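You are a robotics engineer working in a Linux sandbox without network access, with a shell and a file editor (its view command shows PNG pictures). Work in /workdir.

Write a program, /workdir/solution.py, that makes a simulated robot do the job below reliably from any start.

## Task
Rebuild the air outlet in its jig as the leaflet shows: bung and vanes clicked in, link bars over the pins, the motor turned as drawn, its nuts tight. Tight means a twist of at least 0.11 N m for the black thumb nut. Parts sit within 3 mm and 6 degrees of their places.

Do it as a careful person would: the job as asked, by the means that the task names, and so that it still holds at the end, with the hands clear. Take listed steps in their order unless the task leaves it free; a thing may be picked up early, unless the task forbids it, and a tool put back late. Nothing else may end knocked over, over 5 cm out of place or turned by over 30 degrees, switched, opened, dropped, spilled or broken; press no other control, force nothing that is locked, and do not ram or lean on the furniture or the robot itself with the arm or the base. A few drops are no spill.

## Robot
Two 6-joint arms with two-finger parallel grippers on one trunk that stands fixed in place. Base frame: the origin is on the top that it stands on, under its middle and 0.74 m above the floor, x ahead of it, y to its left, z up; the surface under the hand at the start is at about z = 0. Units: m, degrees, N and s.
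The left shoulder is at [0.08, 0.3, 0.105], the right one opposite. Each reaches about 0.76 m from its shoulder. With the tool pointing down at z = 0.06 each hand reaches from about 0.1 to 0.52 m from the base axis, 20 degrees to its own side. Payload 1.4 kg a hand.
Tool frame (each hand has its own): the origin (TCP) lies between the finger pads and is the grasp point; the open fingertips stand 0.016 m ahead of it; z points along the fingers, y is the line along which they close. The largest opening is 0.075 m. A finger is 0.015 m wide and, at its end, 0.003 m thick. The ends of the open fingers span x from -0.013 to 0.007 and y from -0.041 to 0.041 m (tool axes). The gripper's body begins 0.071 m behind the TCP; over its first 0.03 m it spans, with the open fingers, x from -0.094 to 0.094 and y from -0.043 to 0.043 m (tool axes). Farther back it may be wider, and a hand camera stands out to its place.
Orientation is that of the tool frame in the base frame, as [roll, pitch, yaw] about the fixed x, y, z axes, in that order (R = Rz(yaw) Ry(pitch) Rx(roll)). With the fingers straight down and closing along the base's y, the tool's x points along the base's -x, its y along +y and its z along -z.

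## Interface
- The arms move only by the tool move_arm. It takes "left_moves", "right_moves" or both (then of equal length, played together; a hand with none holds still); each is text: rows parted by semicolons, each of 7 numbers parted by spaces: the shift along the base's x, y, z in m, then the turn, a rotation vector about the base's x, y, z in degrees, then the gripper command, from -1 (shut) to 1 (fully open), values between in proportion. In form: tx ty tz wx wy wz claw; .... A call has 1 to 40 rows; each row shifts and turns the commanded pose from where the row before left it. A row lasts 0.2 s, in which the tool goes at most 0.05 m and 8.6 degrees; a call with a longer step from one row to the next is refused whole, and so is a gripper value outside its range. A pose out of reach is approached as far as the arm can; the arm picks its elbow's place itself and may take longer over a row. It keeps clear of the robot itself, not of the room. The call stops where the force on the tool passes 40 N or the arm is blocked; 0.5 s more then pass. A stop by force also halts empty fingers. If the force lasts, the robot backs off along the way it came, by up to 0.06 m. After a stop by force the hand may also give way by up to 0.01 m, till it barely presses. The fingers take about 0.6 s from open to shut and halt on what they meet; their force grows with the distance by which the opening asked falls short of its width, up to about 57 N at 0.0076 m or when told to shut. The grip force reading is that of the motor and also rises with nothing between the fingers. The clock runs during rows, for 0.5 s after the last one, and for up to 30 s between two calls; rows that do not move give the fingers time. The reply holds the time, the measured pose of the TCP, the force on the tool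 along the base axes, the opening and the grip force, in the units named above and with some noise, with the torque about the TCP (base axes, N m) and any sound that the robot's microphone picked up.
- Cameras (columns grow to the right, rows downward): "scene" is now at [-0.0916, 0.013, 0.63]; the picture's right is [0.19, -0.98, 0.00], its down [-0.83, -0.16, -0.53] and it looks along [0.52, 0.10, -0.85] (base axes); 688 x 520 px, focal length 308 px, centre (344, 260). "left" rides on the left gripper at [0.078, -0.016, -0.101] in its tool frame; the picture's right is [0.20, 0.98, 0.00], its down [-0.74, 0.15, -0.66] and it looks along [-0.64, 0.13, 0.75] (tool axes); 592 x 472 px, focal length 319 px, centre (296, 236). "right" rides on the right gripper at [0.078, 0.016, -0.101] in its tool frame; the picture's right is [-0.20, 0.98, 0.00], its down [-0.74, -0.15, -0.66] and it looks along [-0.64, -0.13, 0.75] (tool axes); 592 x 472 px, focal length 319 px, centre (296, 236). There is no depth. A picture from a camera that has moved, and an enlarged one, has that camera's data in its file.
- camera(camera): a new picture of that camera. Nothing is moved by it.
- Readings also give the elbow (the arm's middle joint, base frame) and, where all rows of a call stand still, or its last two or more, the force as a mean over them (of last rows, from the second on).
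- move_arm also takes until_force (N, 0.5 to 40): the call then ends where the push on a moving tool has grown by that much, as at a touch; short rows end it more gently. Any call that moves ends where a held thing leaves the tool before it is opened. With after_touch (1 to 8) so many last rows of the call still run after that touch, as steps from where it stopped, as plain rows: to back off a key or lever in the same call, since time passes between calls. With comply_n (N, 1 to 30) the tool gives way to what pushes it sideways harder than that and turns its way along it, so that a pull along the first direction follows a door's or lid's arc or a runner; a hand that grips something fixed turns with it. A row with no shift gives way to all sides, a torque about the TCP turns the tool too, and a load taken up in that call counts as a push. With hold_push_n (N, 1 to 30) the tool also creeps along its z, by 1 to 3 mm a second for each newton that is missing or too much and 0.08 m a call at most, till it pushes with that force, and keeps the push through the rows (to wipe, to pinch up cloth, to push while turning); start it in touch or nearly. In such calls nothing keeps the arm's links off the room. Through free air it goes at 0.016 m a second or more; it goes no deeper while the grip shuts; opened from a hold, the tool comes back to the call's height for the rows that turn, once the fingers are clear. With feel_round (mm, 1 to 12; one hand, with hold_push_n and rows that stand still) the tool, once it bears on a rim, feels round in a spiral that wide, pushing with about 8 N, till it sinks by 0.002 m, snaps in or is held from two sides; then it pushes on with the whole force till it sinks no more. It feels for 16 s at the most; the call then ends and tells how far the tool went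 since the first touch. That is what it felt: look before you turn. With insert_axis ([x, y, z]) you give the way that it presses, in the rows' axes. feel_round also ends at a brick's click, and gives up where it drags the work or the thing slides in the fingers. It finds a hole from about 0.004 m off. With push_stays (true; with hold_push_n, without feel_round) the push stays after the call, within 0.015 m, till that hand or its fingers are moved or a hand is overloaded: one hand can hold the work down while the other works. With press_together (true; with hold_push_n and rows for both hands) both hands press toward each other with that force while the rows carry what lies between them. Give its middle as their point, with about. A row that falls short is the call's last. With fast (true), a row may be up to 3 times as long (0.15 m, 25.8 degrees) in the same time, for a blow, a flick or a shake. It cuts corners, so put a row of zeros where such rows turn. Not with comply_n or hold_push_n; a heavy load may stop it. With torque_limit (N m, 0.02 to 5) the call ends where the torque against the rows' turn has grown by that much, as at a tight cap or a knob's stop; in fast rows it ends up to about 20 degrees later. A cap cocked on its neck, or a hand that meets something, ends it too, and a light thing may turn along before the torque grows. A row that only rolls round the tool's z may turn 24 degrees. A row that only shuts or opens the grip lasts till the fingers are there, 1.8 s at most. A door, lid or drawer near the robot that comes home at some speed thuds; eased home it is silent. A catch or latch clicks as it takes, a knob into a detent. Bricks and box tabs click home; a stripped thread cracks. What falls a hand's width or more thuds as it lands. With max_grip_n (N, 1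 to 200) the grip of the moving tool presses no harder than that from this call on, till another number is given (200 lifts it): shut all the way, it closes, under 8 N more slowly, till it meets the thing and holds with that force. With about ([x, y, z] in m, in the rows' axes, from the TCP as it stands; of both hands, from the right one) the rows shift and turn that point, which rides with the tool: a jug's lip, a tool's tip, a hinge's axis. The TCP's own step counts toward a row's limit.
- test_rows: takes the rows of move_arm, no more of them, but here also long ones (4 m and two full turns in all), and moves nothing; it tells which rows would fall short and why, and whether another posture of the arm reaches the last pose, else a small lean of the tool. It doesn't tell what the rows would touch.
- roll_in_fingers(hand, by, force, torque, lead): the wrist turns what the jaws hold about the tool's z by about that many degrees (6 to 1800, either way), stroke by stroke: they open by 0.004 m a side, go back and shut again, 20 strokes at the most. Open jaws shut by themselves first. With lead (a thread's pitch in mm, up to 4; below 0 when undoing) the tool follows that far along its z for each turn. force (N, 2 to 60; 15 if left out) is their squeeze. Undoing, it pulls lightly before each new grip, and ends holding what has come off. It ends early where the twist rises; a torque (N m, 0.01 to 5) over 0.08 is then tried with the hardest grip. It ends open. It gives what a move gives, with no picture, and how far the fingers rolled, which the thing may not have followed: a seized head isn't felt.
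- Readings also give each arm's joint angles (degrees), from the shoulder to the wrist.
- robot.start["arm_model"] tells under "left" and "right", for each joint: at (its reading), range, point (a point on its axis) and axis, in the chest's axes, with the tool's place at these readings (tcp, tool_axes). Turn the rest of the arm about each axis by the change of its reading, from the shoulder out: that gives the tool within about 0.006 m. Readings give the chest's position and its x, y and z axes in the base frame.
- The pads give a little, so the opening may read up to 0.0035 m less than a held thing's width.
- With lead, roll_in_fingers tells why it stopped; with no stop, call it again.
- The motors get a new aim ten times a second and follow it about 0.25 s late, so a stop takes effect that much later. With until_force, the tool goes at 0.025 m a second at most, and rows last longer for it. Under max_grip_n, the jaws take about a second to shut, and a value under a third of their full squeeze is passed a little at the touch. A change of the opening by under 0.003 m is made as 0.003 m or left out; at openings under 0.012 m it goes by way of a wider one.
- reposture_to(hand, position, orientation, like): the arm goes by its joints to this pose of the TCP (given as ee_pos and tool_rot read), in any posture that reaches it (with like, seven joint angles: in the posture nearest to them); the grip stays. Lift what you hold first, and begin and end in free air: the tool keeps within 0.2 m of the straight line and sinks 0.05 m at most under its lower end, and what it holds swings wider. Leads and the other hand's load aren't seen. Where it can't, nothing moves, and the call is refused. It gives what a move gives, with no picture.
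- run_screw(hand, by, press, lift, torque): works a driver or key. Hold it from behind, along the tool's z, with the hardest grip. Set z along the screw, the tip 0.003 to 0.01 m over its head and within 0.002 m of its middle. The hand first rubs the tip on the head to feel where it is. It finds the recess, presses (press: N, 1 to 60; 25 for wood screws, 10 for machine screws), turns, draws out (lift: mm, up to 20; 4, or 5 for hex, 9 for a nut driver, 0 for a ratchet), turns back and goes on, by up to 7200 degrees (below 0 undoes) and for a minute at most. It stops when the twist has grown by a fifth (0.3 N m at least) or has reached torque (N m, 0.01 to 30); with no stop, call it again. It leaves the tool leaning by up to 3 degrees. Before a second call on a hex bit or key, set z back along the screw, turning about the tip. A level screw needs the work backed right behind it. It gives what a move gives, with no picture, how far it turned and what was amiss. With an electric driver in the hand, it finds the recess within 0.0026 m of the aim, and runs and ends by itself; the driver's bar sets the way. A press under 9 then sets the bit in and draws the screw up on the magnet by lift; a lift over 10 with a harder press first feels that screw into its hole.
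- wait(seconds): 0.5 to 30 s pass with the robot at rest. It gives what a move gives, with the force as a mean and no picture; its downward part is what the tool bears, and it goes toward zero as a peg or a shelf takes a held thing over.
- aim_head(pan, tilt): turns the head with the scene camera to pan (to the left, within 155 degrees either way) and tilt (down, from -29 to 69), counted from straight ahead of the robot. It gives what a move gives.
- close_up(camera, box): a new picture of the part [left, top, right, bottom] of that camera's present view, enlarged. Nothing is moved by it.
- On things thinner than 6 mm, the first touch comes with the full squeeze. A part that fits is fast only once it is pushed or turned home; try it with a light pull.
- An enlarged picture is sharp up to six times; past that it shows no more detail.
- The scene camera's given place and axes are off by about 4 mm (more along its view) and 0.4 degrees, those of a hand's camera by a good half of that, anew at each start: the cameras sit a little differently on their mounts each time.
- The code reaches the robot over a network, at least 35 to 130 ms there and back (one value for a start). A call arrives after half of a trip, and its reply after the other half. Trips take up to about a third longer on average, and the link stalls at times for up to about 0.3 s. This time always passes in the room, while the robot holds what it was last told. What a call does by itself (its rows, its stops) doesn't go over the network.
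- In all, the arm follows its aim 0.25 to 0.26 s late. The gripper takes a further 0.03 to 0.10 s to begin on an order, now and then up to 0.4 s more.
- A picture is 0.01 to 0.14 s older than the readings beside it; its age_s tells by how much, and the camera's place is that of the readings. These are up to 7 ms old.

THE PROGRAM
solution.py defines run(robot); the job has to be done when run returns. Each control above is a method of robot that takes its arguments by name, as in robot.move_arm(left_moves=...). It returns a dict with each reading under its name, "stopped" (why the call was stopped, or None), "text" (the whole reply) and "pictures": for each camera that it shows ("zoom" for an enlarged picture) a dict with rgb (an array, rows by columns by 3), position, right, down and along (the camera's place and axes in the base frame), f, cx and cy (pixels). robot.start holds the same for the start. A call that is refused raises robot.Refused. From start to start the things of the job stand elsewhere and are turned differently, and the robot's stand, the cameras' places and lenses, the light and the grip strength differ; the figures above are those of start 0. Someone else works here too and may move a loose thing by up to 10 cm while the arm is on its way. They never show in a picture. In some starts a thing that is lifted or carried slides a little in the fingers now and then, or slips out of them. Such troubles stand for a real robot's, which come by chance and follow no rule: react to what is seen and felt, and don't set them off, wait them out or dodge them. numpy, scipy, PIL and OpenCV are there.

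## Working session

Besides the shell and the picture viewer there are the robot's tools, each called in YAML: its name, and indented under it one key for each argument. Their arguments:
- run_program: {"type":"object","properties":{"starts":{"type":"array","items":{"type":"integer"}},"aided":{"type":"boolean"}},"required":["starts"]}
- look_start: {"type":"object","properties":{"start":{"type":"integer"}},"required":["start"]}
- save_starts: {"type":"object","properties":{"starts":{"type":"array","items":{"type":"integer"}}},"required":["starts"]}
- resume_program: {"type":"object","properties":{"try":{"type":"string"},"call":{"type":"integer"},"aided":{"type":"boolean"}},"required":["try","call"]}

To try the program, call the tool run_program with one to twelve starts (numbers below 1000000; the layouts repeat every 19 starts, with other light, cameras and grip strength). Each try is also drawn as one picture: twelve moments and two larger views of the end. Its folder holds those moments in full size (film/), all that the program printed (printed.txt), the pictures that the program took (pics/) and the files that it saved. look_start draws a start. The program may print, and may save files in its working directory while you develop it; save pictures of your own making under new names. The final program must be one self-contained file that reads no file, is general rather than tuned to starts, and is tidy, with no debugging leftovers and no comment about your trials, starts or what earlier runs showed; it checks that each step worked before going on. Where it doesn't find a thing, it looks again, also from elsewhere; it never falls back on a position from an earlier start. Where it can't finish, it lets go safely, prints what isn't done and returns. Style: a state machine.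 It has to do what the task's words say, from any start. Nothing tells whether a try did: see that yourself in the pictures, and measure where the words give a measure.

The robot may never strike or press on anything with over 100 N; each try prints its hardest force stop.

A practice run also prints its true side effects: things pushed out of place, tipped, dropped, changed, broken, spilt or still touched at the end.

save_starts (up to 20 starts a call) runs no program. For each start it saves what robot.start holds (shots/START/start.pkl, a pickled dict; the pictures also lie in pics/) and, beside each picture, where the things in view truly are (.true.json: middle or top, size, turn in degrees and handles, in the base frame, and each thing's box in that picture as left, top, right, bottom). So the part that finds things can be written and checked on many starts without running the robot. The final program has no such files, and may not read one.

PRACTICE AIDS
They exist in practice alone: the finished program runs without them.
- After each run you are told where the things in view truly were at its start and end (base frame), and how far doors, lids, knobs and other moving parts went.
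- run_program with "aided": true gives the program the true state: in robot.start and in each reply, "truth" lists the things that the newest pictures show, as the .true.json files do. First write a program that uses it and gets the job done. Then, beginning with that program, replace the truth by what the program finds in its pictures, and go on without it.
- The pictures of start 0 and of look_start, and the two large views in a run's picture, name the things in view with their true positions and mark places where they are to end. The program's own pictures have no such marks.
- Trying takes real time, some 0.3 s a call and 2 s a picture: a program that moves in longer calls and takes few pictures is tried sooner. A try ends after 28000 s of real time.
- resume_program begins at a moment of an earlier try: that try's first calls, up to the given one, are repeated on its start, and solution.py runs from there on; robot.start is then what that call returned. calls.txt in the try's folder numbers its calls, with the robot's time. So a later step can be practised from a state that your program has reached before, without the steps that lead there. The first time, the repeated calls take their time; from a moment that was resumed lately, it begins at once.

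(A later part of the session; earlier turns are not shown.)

View /workdir/tmp/m0.png

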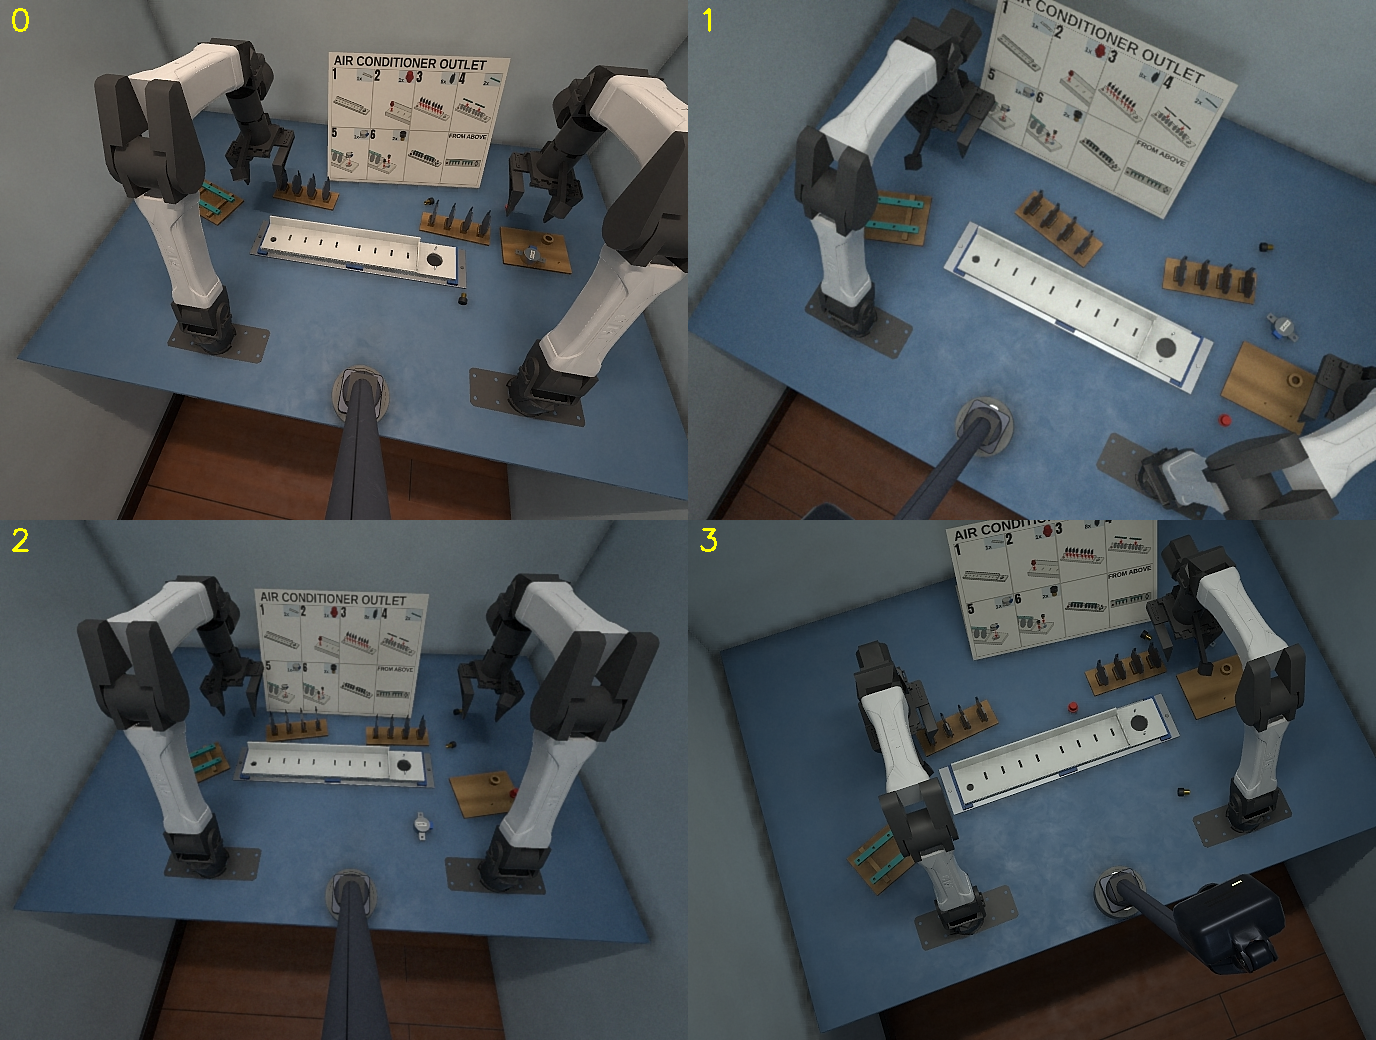

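View /workdir/tmp/m1.png

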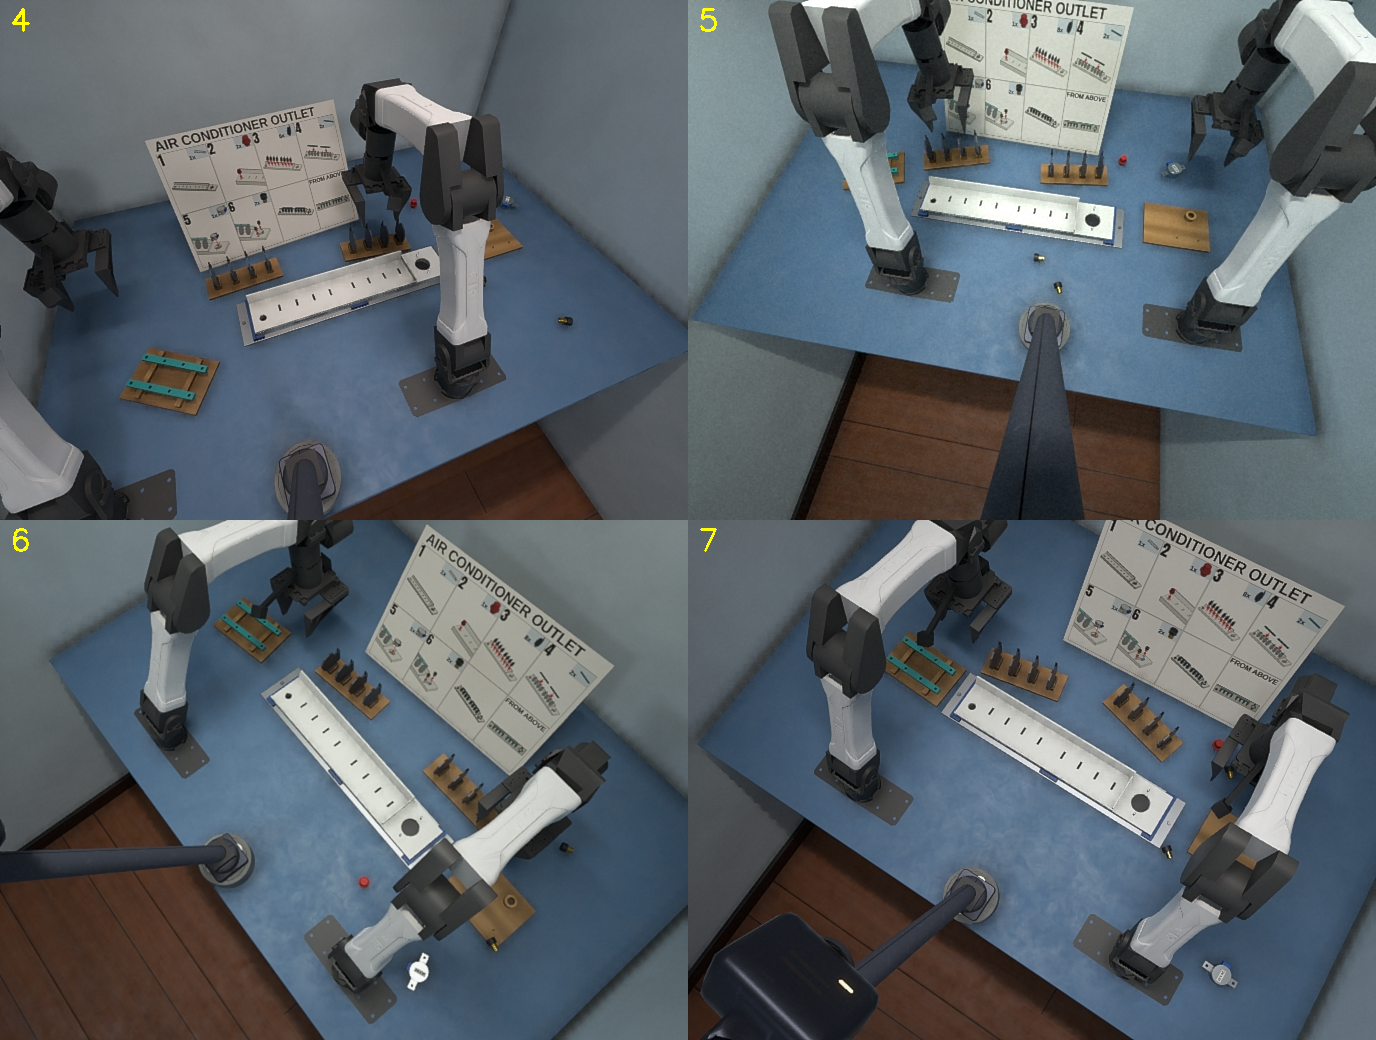

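View /workdir/tmp/m2.png

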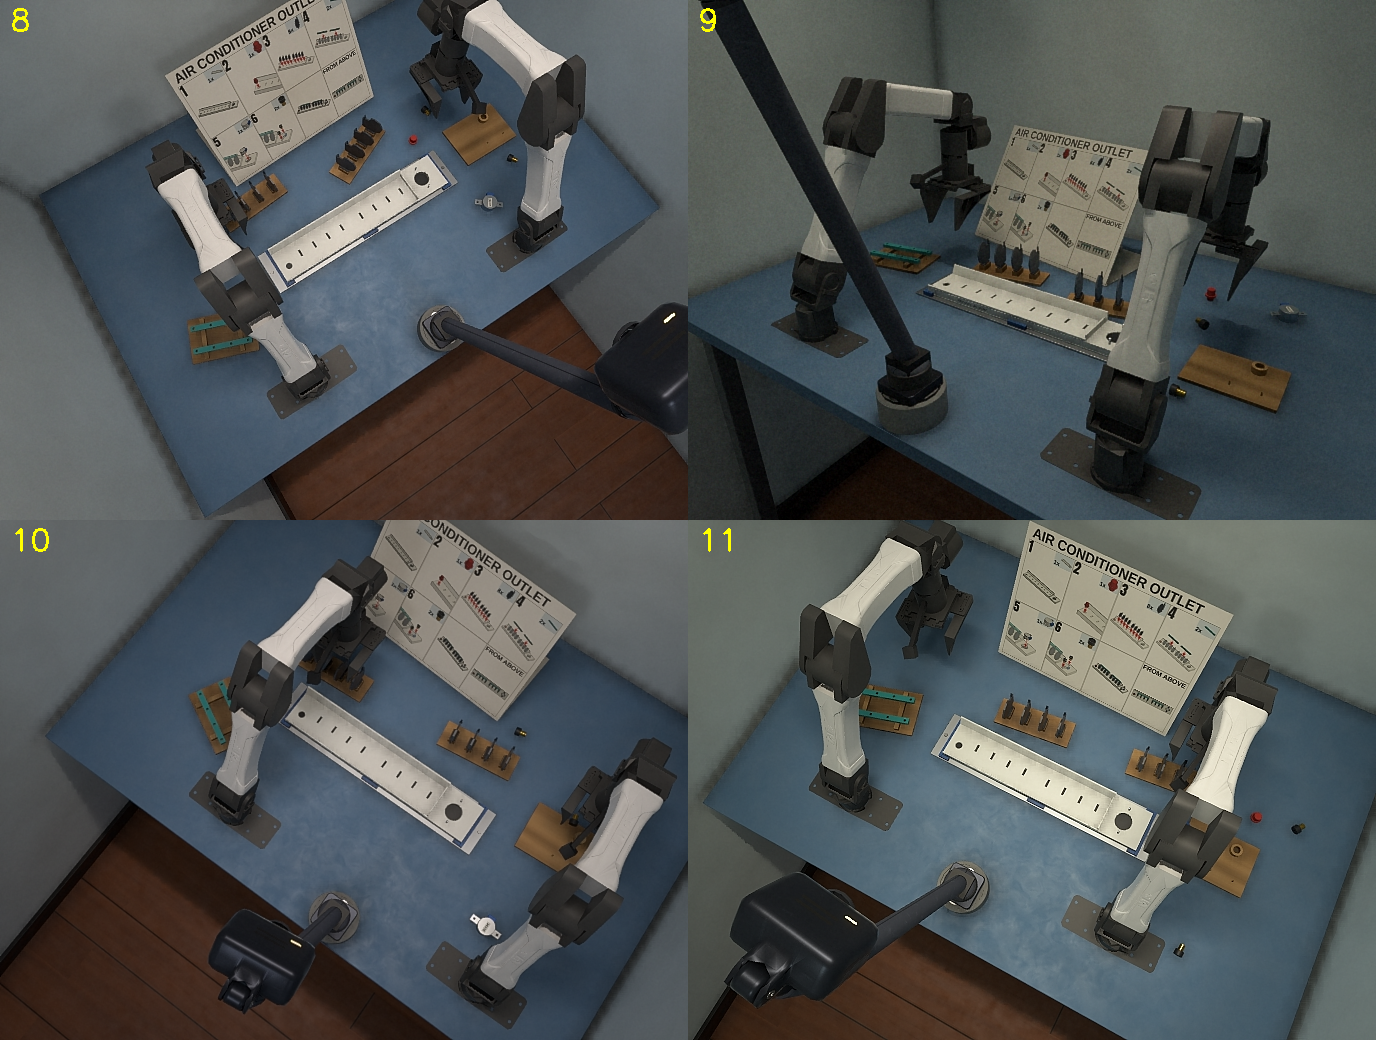

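View /workdir/tmp/m3.png

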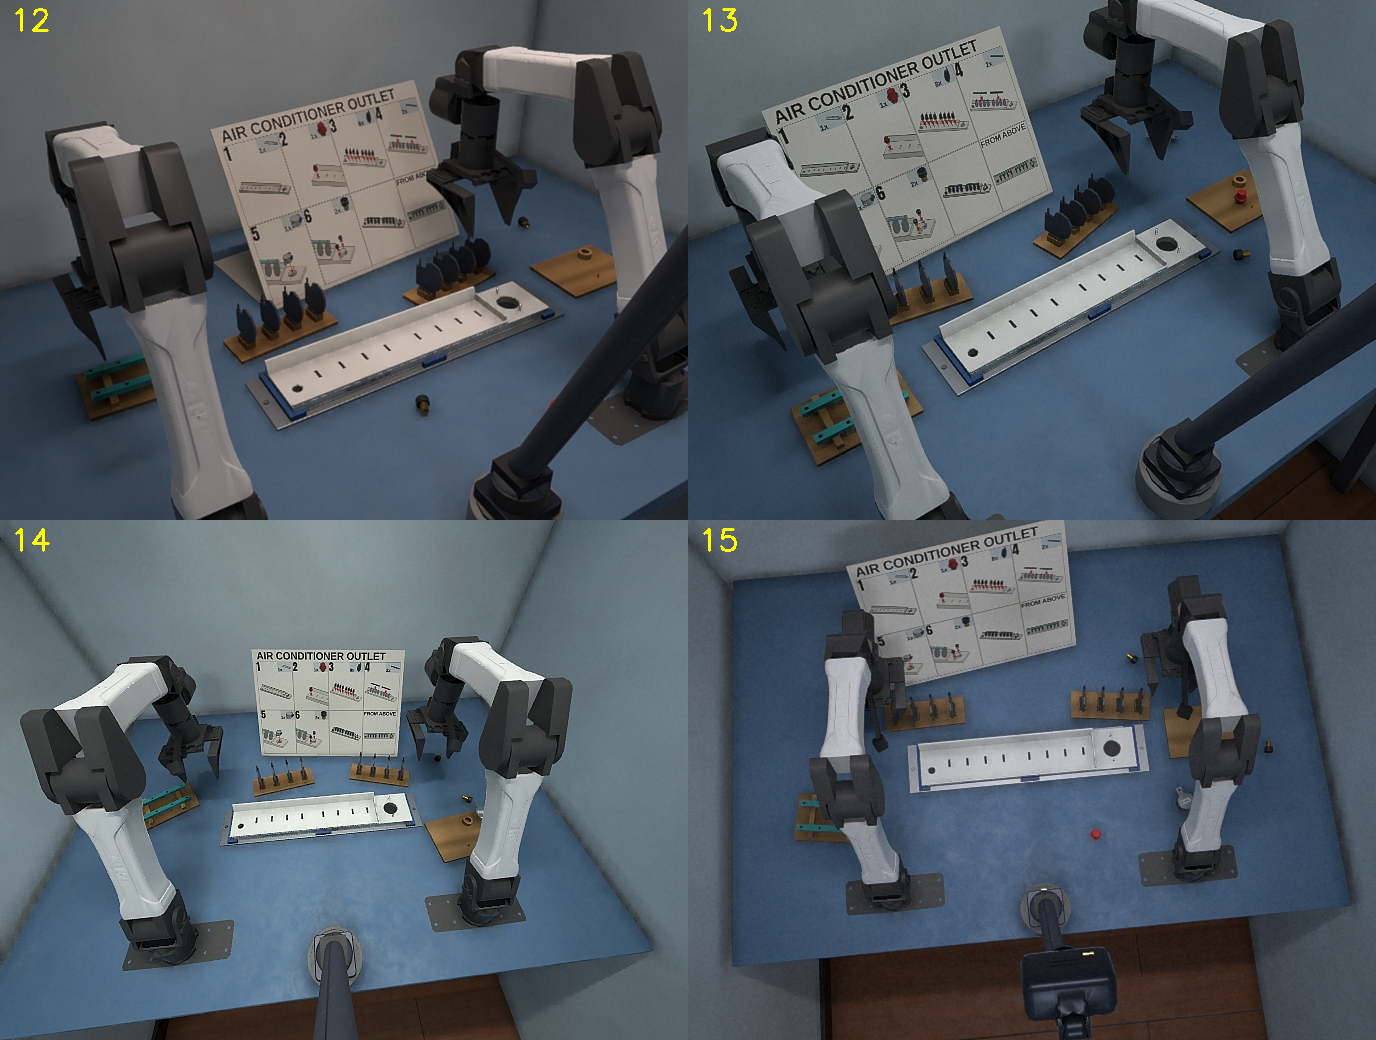

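View /workdir/tmp/m4.png

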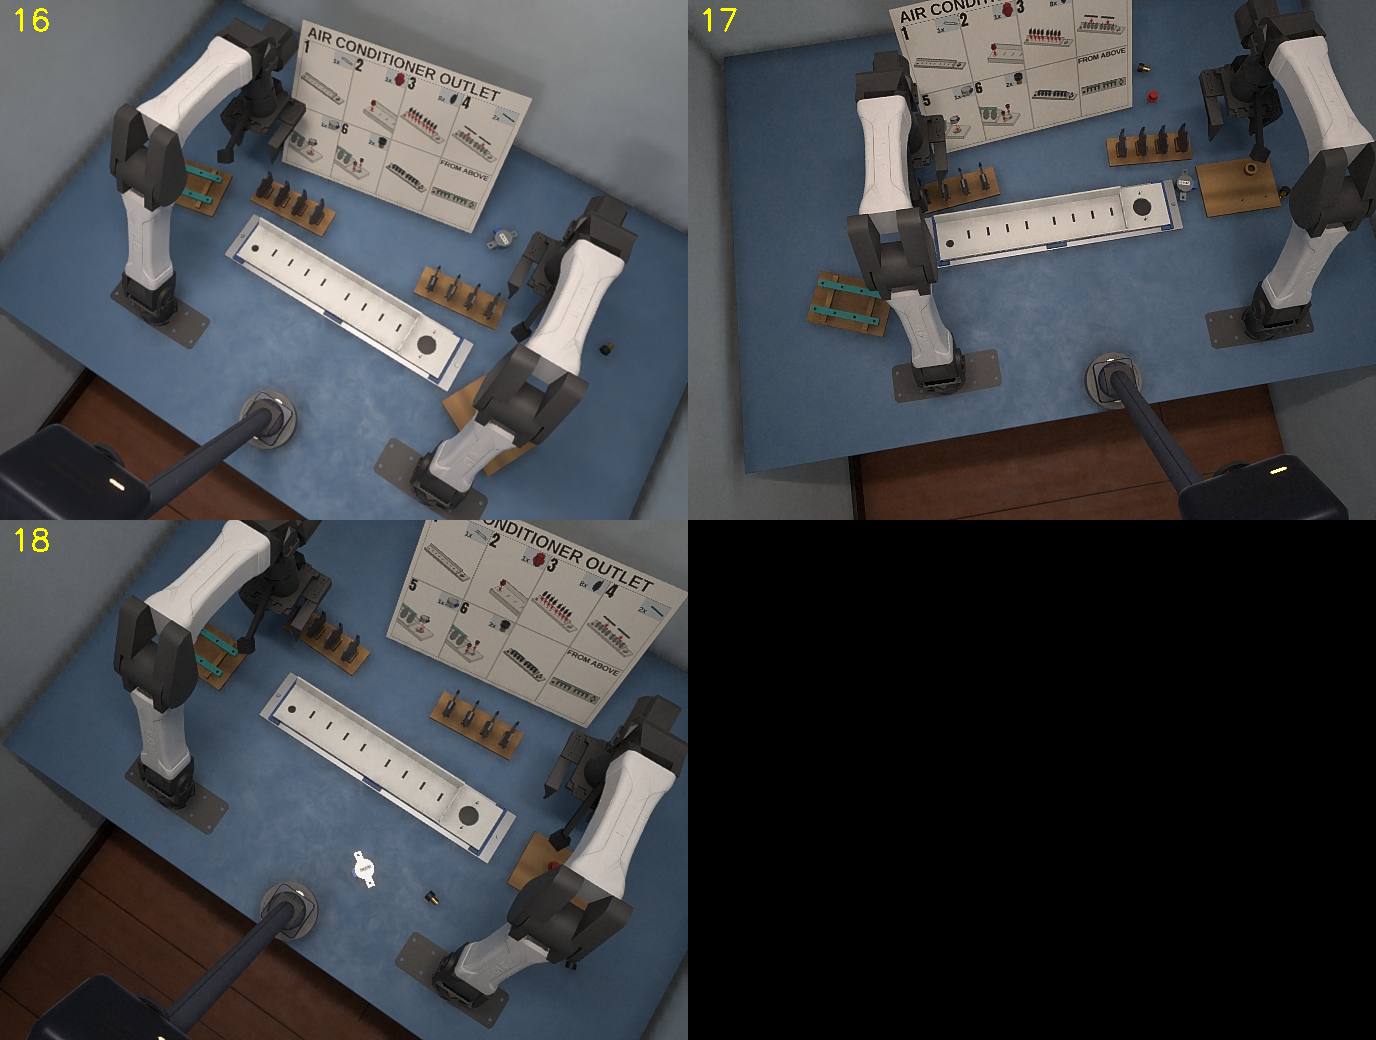

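```bash
cd /workdir; python3 -c "
import json
for i in range(19):
    T={}
    L=[]
    for c in ['scene','left','right']:
        t=json.load(open(f'shots/{i}/pics/000_{c}.true.json'))
        for th in t['things']:
            k=(th['name'],tuple(th['centre']))
            if k not in T: T[k]=th
    print('--',i)
    s=''
    for k,th in T.items():
        if th['name']=='air vane': s+='(%.0f,%.0f,%.0f) '%(th['centre'][0]*1e3,th['centre'][1]*1e3,th['yaw']); continue
        print('  ',th['name'][:11],th['centre'],th['yaw'],th['tilt'], {a:b for a,b in th.items() if a not in ('name','centre','yaw','tilt','size','box','foot_top_z')} or '',end=';')
    print();print('   ',s)
"
```

```text
-- 0
   link bar [0.384, 0.477, 0.021] -112.0 0 ;   link bar [0.43, 0.459, 0.021] -112.0 0 ;   swing motor [0.371, -0.34, 0.019] -14.0 0 ;   black thumb [0.236, -0.189, 0.009] -10.0 90 ;   black thumb [0.506, -0.105, 0.009] 124.0 90 ;   drain bung [0.521, -0.312, 0.013] 178.0 0 ;   motor board [0.402, -0.36, 0.01] -90.0 0 ;   vane board [0.473, 0.222, 0.01] -95.0 0 ;
    (475,282,-95) (471,242,-95) (467,202,-95) (464,162,-95) (434,-113,-96) (430,-153,-96) (426,-193,-96) (422,-233,-96) 
-- 1
   link bar [0.233, 0.342, 0.021] -70.0 0 ;   link bar [0.281, 0.359, 0.021] -70.0 0 ;   swing motor [0.397, -0.396, 0.011] 163.0 0 ;   black thumb [0.38, -0.542, 0.009] -173.0 90 ;   black thumb [0.53, -0.315, 0.009] -64.0 90 ;   drain bung [0.201, -0.367, 0.013] 72.0 0 ;   motor board [0.293, -0.42, 0.01] -90.0 0 ;   link board [0.257, 0.35, 0.009] -70.0 0 ;
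    (394,110,-103) (385,71,-103) (376,32,-103) (368,-7,-103) (400,-190,-73) (412,-228,-73) (424,-266,-73) (436,-304,-73) 
-- 2
   link bar [0.279, 0.398, 0.021] -56.0 0 ;   link bar [0.321, 0.426, 0.021] -56.0 0 ;   swing motor [0.16, -0.157, 0.011] -91.0 0 ;   black thumb [0.521, -0.294, 0.009] -72.0 90 ;   black thumb [0.396, -0.255, 0.009] 112.0 90 ;   drain bung [0.249, -0.381, 0.021] -78.0 0 ;   vane board [0.433, 0.166, 0.01] -80.0 0 ;   link board [0.3, 0.412, 0.009] -56.0 0 ;
    (418,224,-80) (425,185,-80) (432,146,-80) (440,106,-80) (419,-53,-89) (420,-93,-89) (421,-133,-89) (421,-173,-89) 
-- 3
   link bar [0.211, 0.393, 0.021] -68.0 0 ;   link bar [0.258, 0.412, 0.021] -68.0 0 ;   swing motor [0.46, -0.383, 0.011] 118.0 0 ;   black thumb [0.506, -0.269, 0.009] -146.0 90 ;   black thumb [0.149, -0.205, 0.009] -110.0 90 ;   drain bung [0.401, -0.055, 0.013] -26.0 0 ;   motor board [0.343, -0.37, 0.01] -90.0 0 ;   vane board [0.443, -0.195, 0.01] -90.0 0 ;
    (434,252,-83) (439,212,-83) (443,172,-83) (448,132,-83) (439,-135,-90) (439,-175,-90) (439,-215,-90) (439,-255,-90) 
-- 4
   link bar [0.224, 0.211, 0.021] -122.0 0 ;   link bar [0.267, 0.185, 0.021] -122.0 0 ;   swing motor [0.437, -0.704, 0.011] 132.0 0 ;   black thumb [0.231, -0.483, 0.009] 150.0 90 ;   black thumb [0.085, -0.586, 0.009] 59.0 90 ;   drain bung [0.523, -0.46, 0.013] -63.0 0 ;   vane board [0.421, -0.298, 0.01] -97.0 0 ;   outlet fram [0.318, -0.195, 0.022] -90.0 0 ;
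    (430,88,-87) (432,48,-87) (434,8,-87) (436,-32,-87) (424,-238,-97) (419,-277,-97) (415,-317,-97) (410,-357,-97) 
-- 5
   link bar [0.306, 0.484, 0.021] -71.0 0 ;   link bar [0.353, 0.5, 0.021] -71.0 0 ;   swing motor [0.456, -0.262, 0.011] 32.0 0 ;   black thumb [0.157, 0.035, 0.009] -89.0 90 ;   black thumb [0.095, -0.018, 0.009] -157.0 90 ;   drain bung [0.463, -0.134, 0.013] 147.0 0 ;   vane board [0.406, 0.296, 0.01] -72.0 0 ;   motor board [0.293, -0.27, 0.01] -90.0 0 ;
    (384,352,-72) (396,314,-72) (408,275,-72) (420,237,-72) (391,43,-83) (396,4,-83) (402,-36,-83) (407,-76,-83) 
-- 6
   link bar [0.323, 0.397, 0.021] -79.0 0 ;   link bar [0.372, 0.406, 0.021] -79.0 0 ;   swing motor [0.152, -0.381, 0.011] 113.0 0 ;   black thumb [0.291, -0.435, 0.017] -101.0 90 ;   black thumb [0.531, -0.398, 0.009] -64.0 90 ;   drain bung [0.18, -0.197, 0.013] -155.0 0 ;   motor board [0.343, -0.37, 0.01] -90.0 0 ;   link board [0.347, 0.401, 0.009] -79.0 0 ;
    (420,205,-83) (425,165,-83) (430,126,-83) (435,86,-83) (447,-122,-88) (448,-162,-88) (449,-202,-88) (450,-242,-88) 
-- 7
   link bar [0.299, 0.346, 0.021] -93.0 0 ;   link bar [0.349, 0.344, 0.021] -93.0 0 ;   swing motor [0.129, -0.45, 0.011] -1.0 0 ;   black thumb [0.469, -0.29, 0.009] -141.0 90 ;   black thumb [0.267, -0.265, 0.009] -39.0 90 ;   drain bung [0.505, -0.243, 0.013] -88.0 0 ;   link board [0.324, 0.345, 0.009] -93.0 0 ;   motor board [0.343, -0.37, 0.01] -90.0 0 ;
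    (412,220,-79) (419,181,-79) (426,141,-79) (434,102,-79) (479,-35,-105) (469,-74,-105) (458,-112,-105) (448,-151,-105) 
-- 8
   link bar [0.23, 0.424, 0.021] -111.0 0 ;   link bar [0.277, 0.406, 0.021] -111.0 0 ;   swing motor [0.183, -0.276, 0.011] -40.0 0 ;   black thumb [0.466, -0.294, 0.009] -172.0 90 ;   black thumb [0.243, -0.395, 0.009] -148.0 90 ;   drain bung [0.416, -0.217, 0.013] -50.0 0 ;   motor board [0.343, -0.37, 0.01] -90.0 0 ;   vane board [0.493, 0.201, 0.01] -85.0 0 ;
    (484,260,-85) (488,220,-85) (491,181,-85) (495,141,-85) (440,-34,-65) (456,-71,-65) (473,-107,-65) (490,-143,-65) 
-- 9
   link bar [0.342, 0.396, 0.021] -79.0 0 ;   link bar [0.392, 0.406, 0.021] -79.0 0 ;   swing motor [0.59, -0.401, 0.011] 32.0 0 ;   black thumb [0.468, -0.276, 0.009] 58.0 90 ;   black thumb [0.249, -0.31, 0.009] -93.0 90 ;   drain bung [0.58, -0.258, 0.013] 73.0 0 ;   motor board [0.343, -0.37, 0.01] -90.0 0 ;   link board [0.367, 0.401, 0.009] -79.0 0 ;
    (430,206,-78) (438,167,-78) (446,128,-78) (454,89,-78) (412,-45,-76) (422,-83,-76) (432,-122,-76) (442,-161,-76) 
-- 10
   link bar [0.187, 0.46, 0.021] -118.0 0 ;   link bar [0.231, 0.437, 0.021] -118.0 0 ;   swing motor [0.166, -0.253, 0.011] 0.0 0 ;   black thumb [0.451, -0.284, 0.017] 102.0 90 ;   black thumb [0.551, -0.093, 0.009] -78.0 90 ;   vane board [0.431, 0.313, 0.01] -87.0 0 ;   motor board [0.396, -0.285, 0.01] -86.0 0 ;   outlet fram [0.318, 0.105, 0.022] -90.0 0 ;
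    (424,373,-87) (426,333,-87) (428,293,-87) (431,253,-87) (454,18,-83) (459,-22,-83) (463,-62,-83) (468,-101,-83) 
-- 11
   link bar [0.234, 0.343, 0.021] -74.0 0 ;   link bar [0.282, 0.357, 0.021] -74.0 0 ;   swing motor [0.307, -0.333, 0.016] -39.0 17 ;   black thumb [0.091, -0.428, 0.009] -4.0 90 ;   black thumb [0.425, -0.549, 0.009] -36.0 90 ;   drain bung [0.404, -0.462, 0.013] -21.0 0 ;   vane board [0.407, -0.263, 0.01] -84.0 0 ;   link board [0.258, 0.35, 0.009] -74.0 0 ;
    (372,100,-83) (376,61,-83) (381,21,-83) (385,-19,-83) (397,-204,-84) (401,-244,-84) (405,-284,-84) (409,-323,-84) 
-- 12
   link bar [0.425, 0.285, 0.021] -92.0 0 ;   link bar [0.475, 0.283, 0.021] -92.0 0 ;   black thumb [0.204, -0.027, 0.009] 156.0 90 ;   black thumb [0.52, -0.494, 0.009] 166.0 90 ;   link board [0.45, 0.284, 0.009] -92.0 0 ;   vane board [0.424, -0.242, 0.01] -79.0 0 ;   motor board [0.343, -0.47, 0.01] -90.0 0 ;   outlet fram [0.318, -0.095, 0.022] -90.0 0 ;
    (439,122,-85) (443,82,-85) (446,42,-85) (450,2,-85) (408,-183,-79) (416,-223,-79) (424,-262,-79) (431,-301,-79) 
-- 13
   link bar [0.297, 0.283, 0.021] -91.0 0 ;   link bar [0.347, 0.281, 0.021] -91.0 0 ;   swing motor [0.558, -0.482, 0.011] 140.0 0 ;   black thumb [0.237, -0.366, 0.009] -115.0 90 ;   drain bung [0.333, -0.462, 0.021] -133.0 0 ;   link board [0.322, 0.282, 0.009] -91.0 0 ;   vane board [0.452, -0.191, 0.01] -75.0 0 ;   vane board [0.451, 0.124, 0.01] -100.0 0 ;
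    (458,184,-100) (451,145,-100) (444,105,-100) (437,66,-100) (432,-135,-75) (443,-173,-75) (453,-212,-75) (464,-250,-75) 
-- 14
   link bar [0.38, 0.409, 0.021] -61.0 0 ;   link bar [0.424, 0.433, 0.021] -61.0 0 ;   swing motor [0.273, -0.403, 0.019] -100.0 0 ;   black thumb [0.332, -0.39, 0.009] 49.0 90 ;   black thumb [0.493, -0.362, 0.009] -39.0 90 ;   link board [0.402, 0.421, 0.009] -61.0 0 ;   vane board [0.446, -0.17, 0.01] -106.0 0 ;   motor board [0.229, -0.335, 0.01] -81.0 0 ;
    (436,167,-80) (443,127,-80) (451,88,-80) (458,48,-80) (459,-111,-106) (448,-149,-106) (436,-188,-106) (425,-226,-106) 
-- 15
   link bar [0.203, 0.423, 0.021] -98.0 0 ;   link bar [0.253, 0.416, 0.021] -98.0 0 ;   swing motor [0.192, -0.314, 0.011] -72.0 0 ;   black thumb [0.521, -0.243, 0.009] 44.0 90 ;   black thumb [0.293, -0.506, 0.009] -10.0 90 ;   drain bung [0.14, -0.118, 0.013] -109.0 0 ;   vane board [0.436, 0.216, 0.01] -88.0 0 ;   motor board [0.343, -0.37, 0.01] -90.0 0 ;
    (431,275,-88) (432,235,-88) (433,195,-88) (434,156,-88) (421,-123,-98) (416,-162,-98) (411,-202,-98) (405,-242,-98) 
-- 16
   link bar [0.279, 0.404, 0.021] -79.0 0 ;   link bar [0.328, 0.413, 0.021] -79.0 0 ;   swing motor [0.536, -0.194, 0.011] 58.0 0 ;   black thumb [0.345, -0.332, 0.009] -19.0 90 ;   black thumb [0.445, -0.464, 0.009] -22.0 90 ;   vane board [0.375, 0.2, 0.01] -87.0 0 ;   vane board [0.386, -0.182, 0.01] -84.0 0 ;   link board [0.303, 0.409, 0.009] -79.0 0 ;
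    (368,259,-87) (370,219,-87) (372,179,-87) (375,139,-87) (376,-123,-84) (380,-162,-84) (384,-202,-84) (388,-242,-84) 
-- 17
   link bar [0.2, 0.469, 0.021] -111.0 0 ;   link bar [0.247, 0.452, 0.021] -111.0 0 ;   swing motor [0.351, -0.22, 0.011] -107.0 0 ;   black thumb [0.62, -0.193, 0.009] -116.0 90 ;   black thumb [0.303, -0.409, 0.011] -139.0 101 ;   drain bung [0.55, -0.196, 0.013] -170.0 0 ;   vane board [0.416, 0.234, 0.01] -84.0 0 ;   motor board [0.334, -0.325, 0.01] -91.0 0 ;
    (405,294,-84) (410,254,-84) (414,214,-84) (418,174,-84) (442,-106,-94) (439,-146,-94) (436,-186,-94) (433,-226,-94) 
-- 18
   link bar [0.288, 0.424, 0.021] -91.0 0 ;   link bar [0.338, 0.423, 0.021] -91.0 0 ;   swing motor [0.131, -0.067, 0.011] 147.0 0 ;   black thumb [0.201, -0.457, 0.009] 15.0 90 ;   black thumb [0.158, -0.198, 0.009] -102.0 90 ;   drain bung [0.323, -0.347, 0.021] 39.0 0 ;   vane board [0.464, 0.237, 0.01] -93.0 0 ;   motor board [0.314, -0.367, 0.01] -87.0 0 ;
    (463,297,-93) (461,257,-93) (459,217,-93) (456,177,-93) (469,-37,-86) (472,-77,-86) (475,-116,-86) (477,-156,-86) 
```

```bash
cd /workdir; cat > solution.py <<'EOF'
import numpy as np, cv2, pickle
def run(robot):
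    print([a for a in dir(robot) if not a.startswith('_')])
    print(robot.start.get('truth'))
    r=robot.close_up(camera='scene', box=[200,70,440,310])
    print(r.keys(), {k:(v['rgb'].shape, v['f'],v['cx'],v['cy']) for k,v in r['pictures'].items()})
    print(r['text'])
    for b in ([215,120,330,220],[300,90,415,190],[230,200,345,300],[330,170,445,270],[245,330,360,430],[330,300,445,400],[440,260,555,360],[215,270,330,370],[400,200,515,300],[70,330,185,430],[490,190,605,290]):
        r=robot.close_up(camera='scene', box=b)
EOF
```

```text
(no output)
```

run_program:
  starts: [12]
  aided: true

```text
start 12: the program ran to its end; ended at 1 s after 12 calls; force stops 0; side effects: none; picture: runs/002_start12/film.png
truly, at the start (base frame, m): link bar middle [0.425, 0.285, 0.021], turned -92.0 degrees; link bar middle [0.475, 0.283, 0.021], turned -92.0 degrees; air vane middle [0.439, 0.122, 0.042], turned -85.0 degrees; air vane middle [0.443, 0.082, 0.042], turned -85.0 degrees; air vane middle [0.446, 0.042, 0.042], turned -85.0 degrees; air vane middle [0.45, 0.002, 0.042], turned -85.0 degrees; air vane middle [0.408, -0.183, 0.042], turned -79.0 degrees; air vane middle [0.416, -0.223, 0.042], turned -79.0 degrees; air vane middle [0.424, -0.262, 0.042], turned -79.0 degrees; air vane middle [0.431, -0.301, 0.042], turned -79.0 degrees; black thumb nut middle [0.204, -0.027, 0.009], turned 156.0 degrees; black thumb nut middle [0.52, -0.494, 0.009], turned 166.0 degrees; link board middle [0.45, 0.284, 0.009], turned -92.0 degrees; vane board middle [0.424, -0.242, 0.01], turned -79.0 degrees; motor board middle [0.343, -0.47, 0.01], turned -90.0 degrees; outlet frame middle [0.318, -0.095, 0.022], turned -90.0 degrees
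truly, at the end (base frame, m): link bar middle [0.425, 0.285, 0.021], turned -92.0 degrees; link bar middle [0.475, 0.283, 0.021], turned -92.0 degrees; air vane middle [0.439, 0.122, 0.042], turned -85.0 degrees; air vane middle [0.443, 0.082, 0.042], turned -85.0 degrees; air vane middle [0.446, 0.042, 0.042], turned -85.0 degrees; air vane middle [0.45, 0.002, 0.042], turned -85.0 degrees; air vane middle [0.408, -0.183, 0.042], turned -79.0 degrees; air vane middle [0.416, -0.223, 0.042], turned -79.0 degrees; air vane middle [0.424, -0.262, 0.042], turned -79.0 degrees; air vane middle [0.431, -0.301, 0.042], turned -79.0 degrees; black thumb nut middle [0.204, -0.027, 0.009], turned 156.0 degrees; black thumb nut middle [0.52, -0.494, 0.009], turned 166.0 degrees; link board middle [0.45, 0.284, 0.009], turned -92.0 degrees; vane board middle [0.424, -0.242, 0.01], turned -79.0 degrees; motor board middle [0.343, -0.47, 0.01], turned -90.0 degrees; outlet frame middle [0.318, -0.095, 0.022], turned -90.0 degrees
['Refused', 'start']
[{'name': 'link bar', 'centre': [0.425, 0.285, 0.021], 'size': [0.13, 0.012, 0.008], 'yaw': -92.0, 'tilt': 0, 'foot_top_z': [0.017, 0.025]}, {'name': 'link bar', 'centre': [0.475, 0.283, 0.021], 'size': [0.13, 0.012, 0.008], 'yaw': -92.0, 'tilt': 0, 'foot_top_z': [0.017, 0.025]}, {'name': 'air vane', 'centre': [0.439, 0.122, 0.042], 'size': [0.012, 0.056, 0.066], 'yaw': -85.0, 'tilt': 0, 'foot_top_z': [0.009, 0.076]}, {'name': 'air vane', 'centre': [0.443, 0.082, 0.042], 'size': [0.012, 0.056, 0.066], 'yaw': -85.0, 'tilt': 0, 'foot_top_z': [0.009, 0.076]}, {'name': 'air vane', 'centre': [0.446, 0.042, 0.042], 'size': [0.012, 0.056, 0.066], 'yaw': -85.0, 'tilt': 0, 'foot_top_z': [0.009, 0.076]}, {'name': 'air vane', 'centre': [0.45,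 0.002, 0.042], 'size': [0.012, 0.056, 0.066], 'yaw': -85.0, 'tilt': 0, 'foot_top_z': [0.009, 0.076]}, {'name': 'air vane', 'centre': [0.408, -0.183, 0.042], 'size': [0.012, 0.056, 0.066], 'yaw': -79.0, 'tilt': 0, 'foot_top_z': [0.009, 0.076]}, {'name': 'air vane', 'centre': [0.416, -0.223, 0.042], 'size': [0.012, 0.056, 0.066], 'yaw': -79.0, 'tilt': 0, 'foot_top_z': [0.009, 0.076]}, {'name': 'air vane', 'centre': [0.424, -0.262, 0.042], 'size': [0.012, 0.056, 0.066], 'yaw': -79.0, 'tilt': 0, 'foot_top_z': [0.009, 0.076]}, {'name': 'air vane', 'centre': [0.431, -0.301, 0.042], 'size': [0.012, 0.056, 0.066], 'yaw': -79.0, 'tilt': 0, 'foot_top_z': [0.009, 0.076]}, {'name': 'black thumb nut', 'centre': [0.204, -0.027, 0.009], 'size': [0.018, 0.018, 0.023], 'yaw': 156.0, 'tilt': 90, 'foot_top_z': [0.0, 0.018]}, {'name': 'black thumb nut', 'centre': [0.52, -0.494, 0.009], 'size': [0.018, 0.018, 0.023], 'yaw': 166.0, 'tilt': 90, 'foot_top_z': [0.0, 0.018]}, {'name': 'link board', 'centre': [0.45, 0.284, 0.009], 'size': [0.15, 0.1, 0.017], 'yaw': -92.0, 'tilt': 0, 'foot_top_z': [0.0, 0.017]}, {'name': 'vane board', 'centre': [0.424, -0.242, 0.01], 'size': [0.17, 0.06, 0.02], 'yaw': -79.0, 'tilt': 0, 'foot_top_z': [0.0, 0.02]}, {'name': 'motor board', 'centre': [0.343, -0.47, 0.01], 'size': [0.15, 0.11, 0.02], 'yaw': -90.0, 'tilt': 0, 'foot_top_z': [0.0, 0.02]}, {'name': 'outlet frame', 'centre': [0.318, -0.095, 0.022], 'size': [0.45, 0.086, 0.034], 'yaw': -90.0, 'tilt': 0, 'foot_top_z': [0.005, 0.039]}]
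dict_keys(['stopped', 'text', '2.17 times; it has an f, cx and cy of its own', 'truth', 'pictures']) {'zoom': ((520, 688, 3), 1547.7, 396.0, 411.7)}
2.17 times; it has an f, cx and cy of its own
```

```bash
cd /workdir; ls runs/ runs/002_start12 runs/002_start12/*/; cat runs/002_start12/calls.txt
```

```text
runs/:
002_start12

runs/002_start12:
calls.txt
film
film.png
pics
printed.txt
solution.py

runs/002_start12/film/:
00_0s.png
01_0s.png
02_0s.png
03_0s.png
04_0s.png
05_0s.png
06_1s.png
07_1s.png
08_1s.png
09_1s.png
10_1s.png
11_1s.png

runs/002_start12/pics/:
000_left.json
000_left.png
000_right.json
000_right.png
000_scene.json
000_scene.png
001_zoom.json
001_zoom.png
002_zoom.json
002_zoom.png
003_zoom.json
003_zoom.png
004_zoom.json
004_zoom.png
005_zoom.json
005_zoom.png
006_zoom.json
006_zoom.png
007_zoom.json
007_zoom.png
008_zoom.json
008_zoom.png
009_zoom.json
009_zoom.png
010_zoom.json
010_zoom.png
011_zoom.json
011_zoom.png
012_zoom.json
012_zoom.png
1 0.1 s close_up
2 0.1 s close_up
3 0.2 s close_up
4 0.2 s close_up
5 0.3 s close_up
6 0.4 s close_up
7 0.4 s close_up
8 0.5 s close_up
9 0.6 s close_up
10 0.6 s close_up
11 0.7 s close_up
12 0.8 s close_up
```

View /workdir/runs/002_start12/film.png

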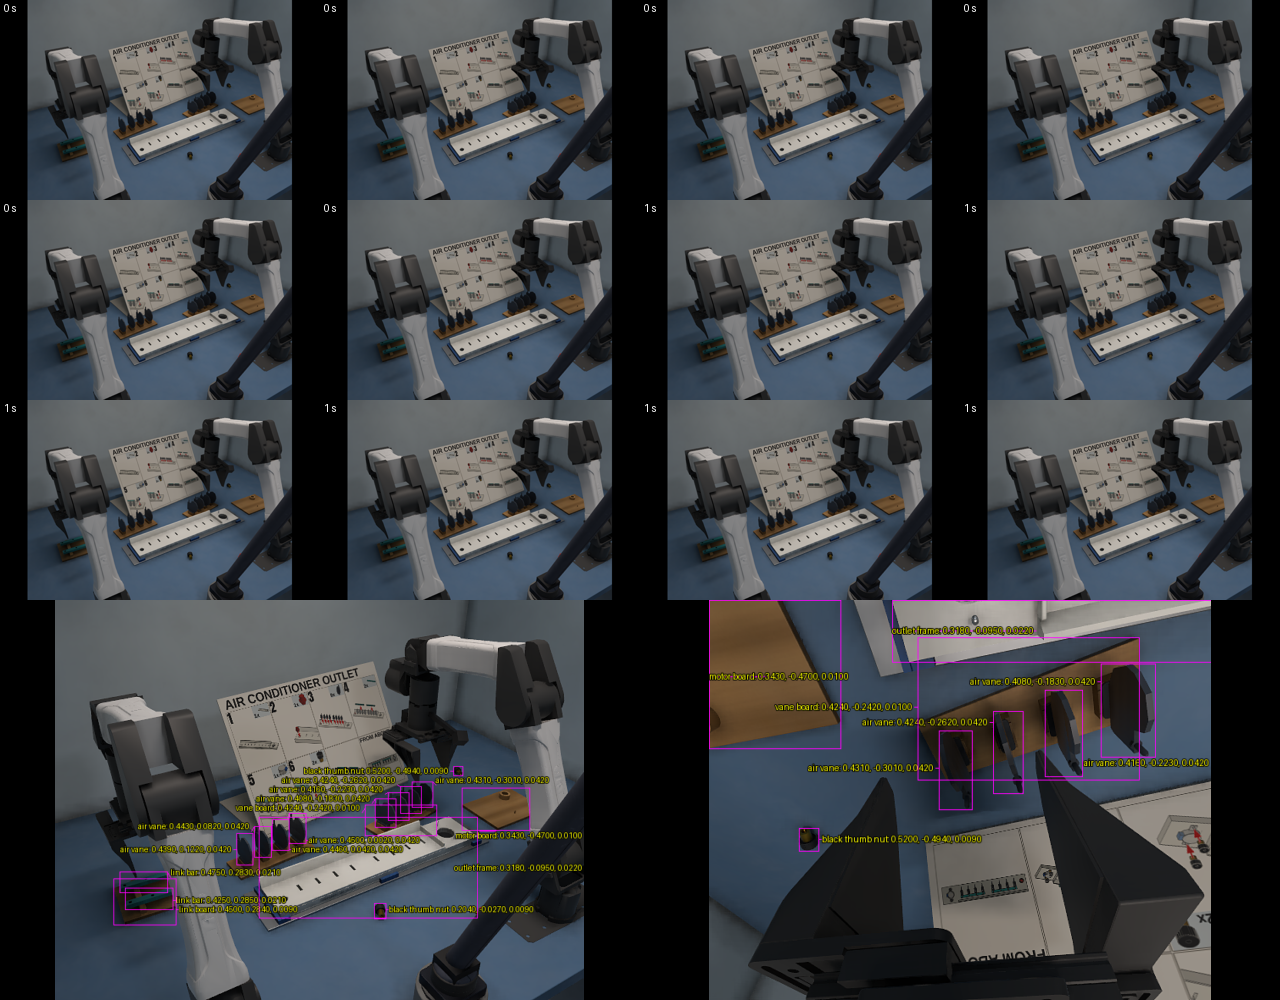

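```bash
cd /workdir; cat > mont.py <<'EOF'
import sys,cv2,numpy as np
def mont(files,out,cols=2,scale=1.0,gamma=1.0,label=True):
    ims=[cv2.imread(f) if isinstance(f,str) else f for f in files]
    h=max(i.shape[0] for i in ims);w=max(i.shape[1] for i in ims)
    o=[]
    for f,i in zip(files,ims):
        c=np.zeros((h,w,3),np.uint8);c[:i.shape[0],:i.shape[1]]=i
        if gamma!=1: c=(255*(c/255.)**gamma).astype(np.uint8)
        c=cv2.resize(c,None,fx=scale,fy=scale,interpolation=cv2.INTER_AREA if scale<1 else cv2.INTER_CUBIC)
        if label and isinstance(f,str): cv2.putText(c,f.split('/')[-1][:-4],(4,14),0,0.45,(0,255,255),1)
        o.append(c)
    while len(o)%cols:o.append(o[0]*0)
    cv2.imwrite(out,np.vstack([np.hstack(o[i:i+cols]) for i in range(0,len(o),cols)]))
if __name__=='__main__':
    out,cols,scale,gamma=sys.argv[1:5]
    mont(sys.argv[5:],out,int(cols),float(scale),float(gamma))
EOF
P=runs/002_start12/pics; python3 mont.py tmp/a.png 2 1 0.7 $P/00[2345]_zoom.png; python3 mont.py tmp/b.png 2 1 0.7 $P/00[689]_zoom.png $P/011_zoom.png
```

```text
(no output)
```

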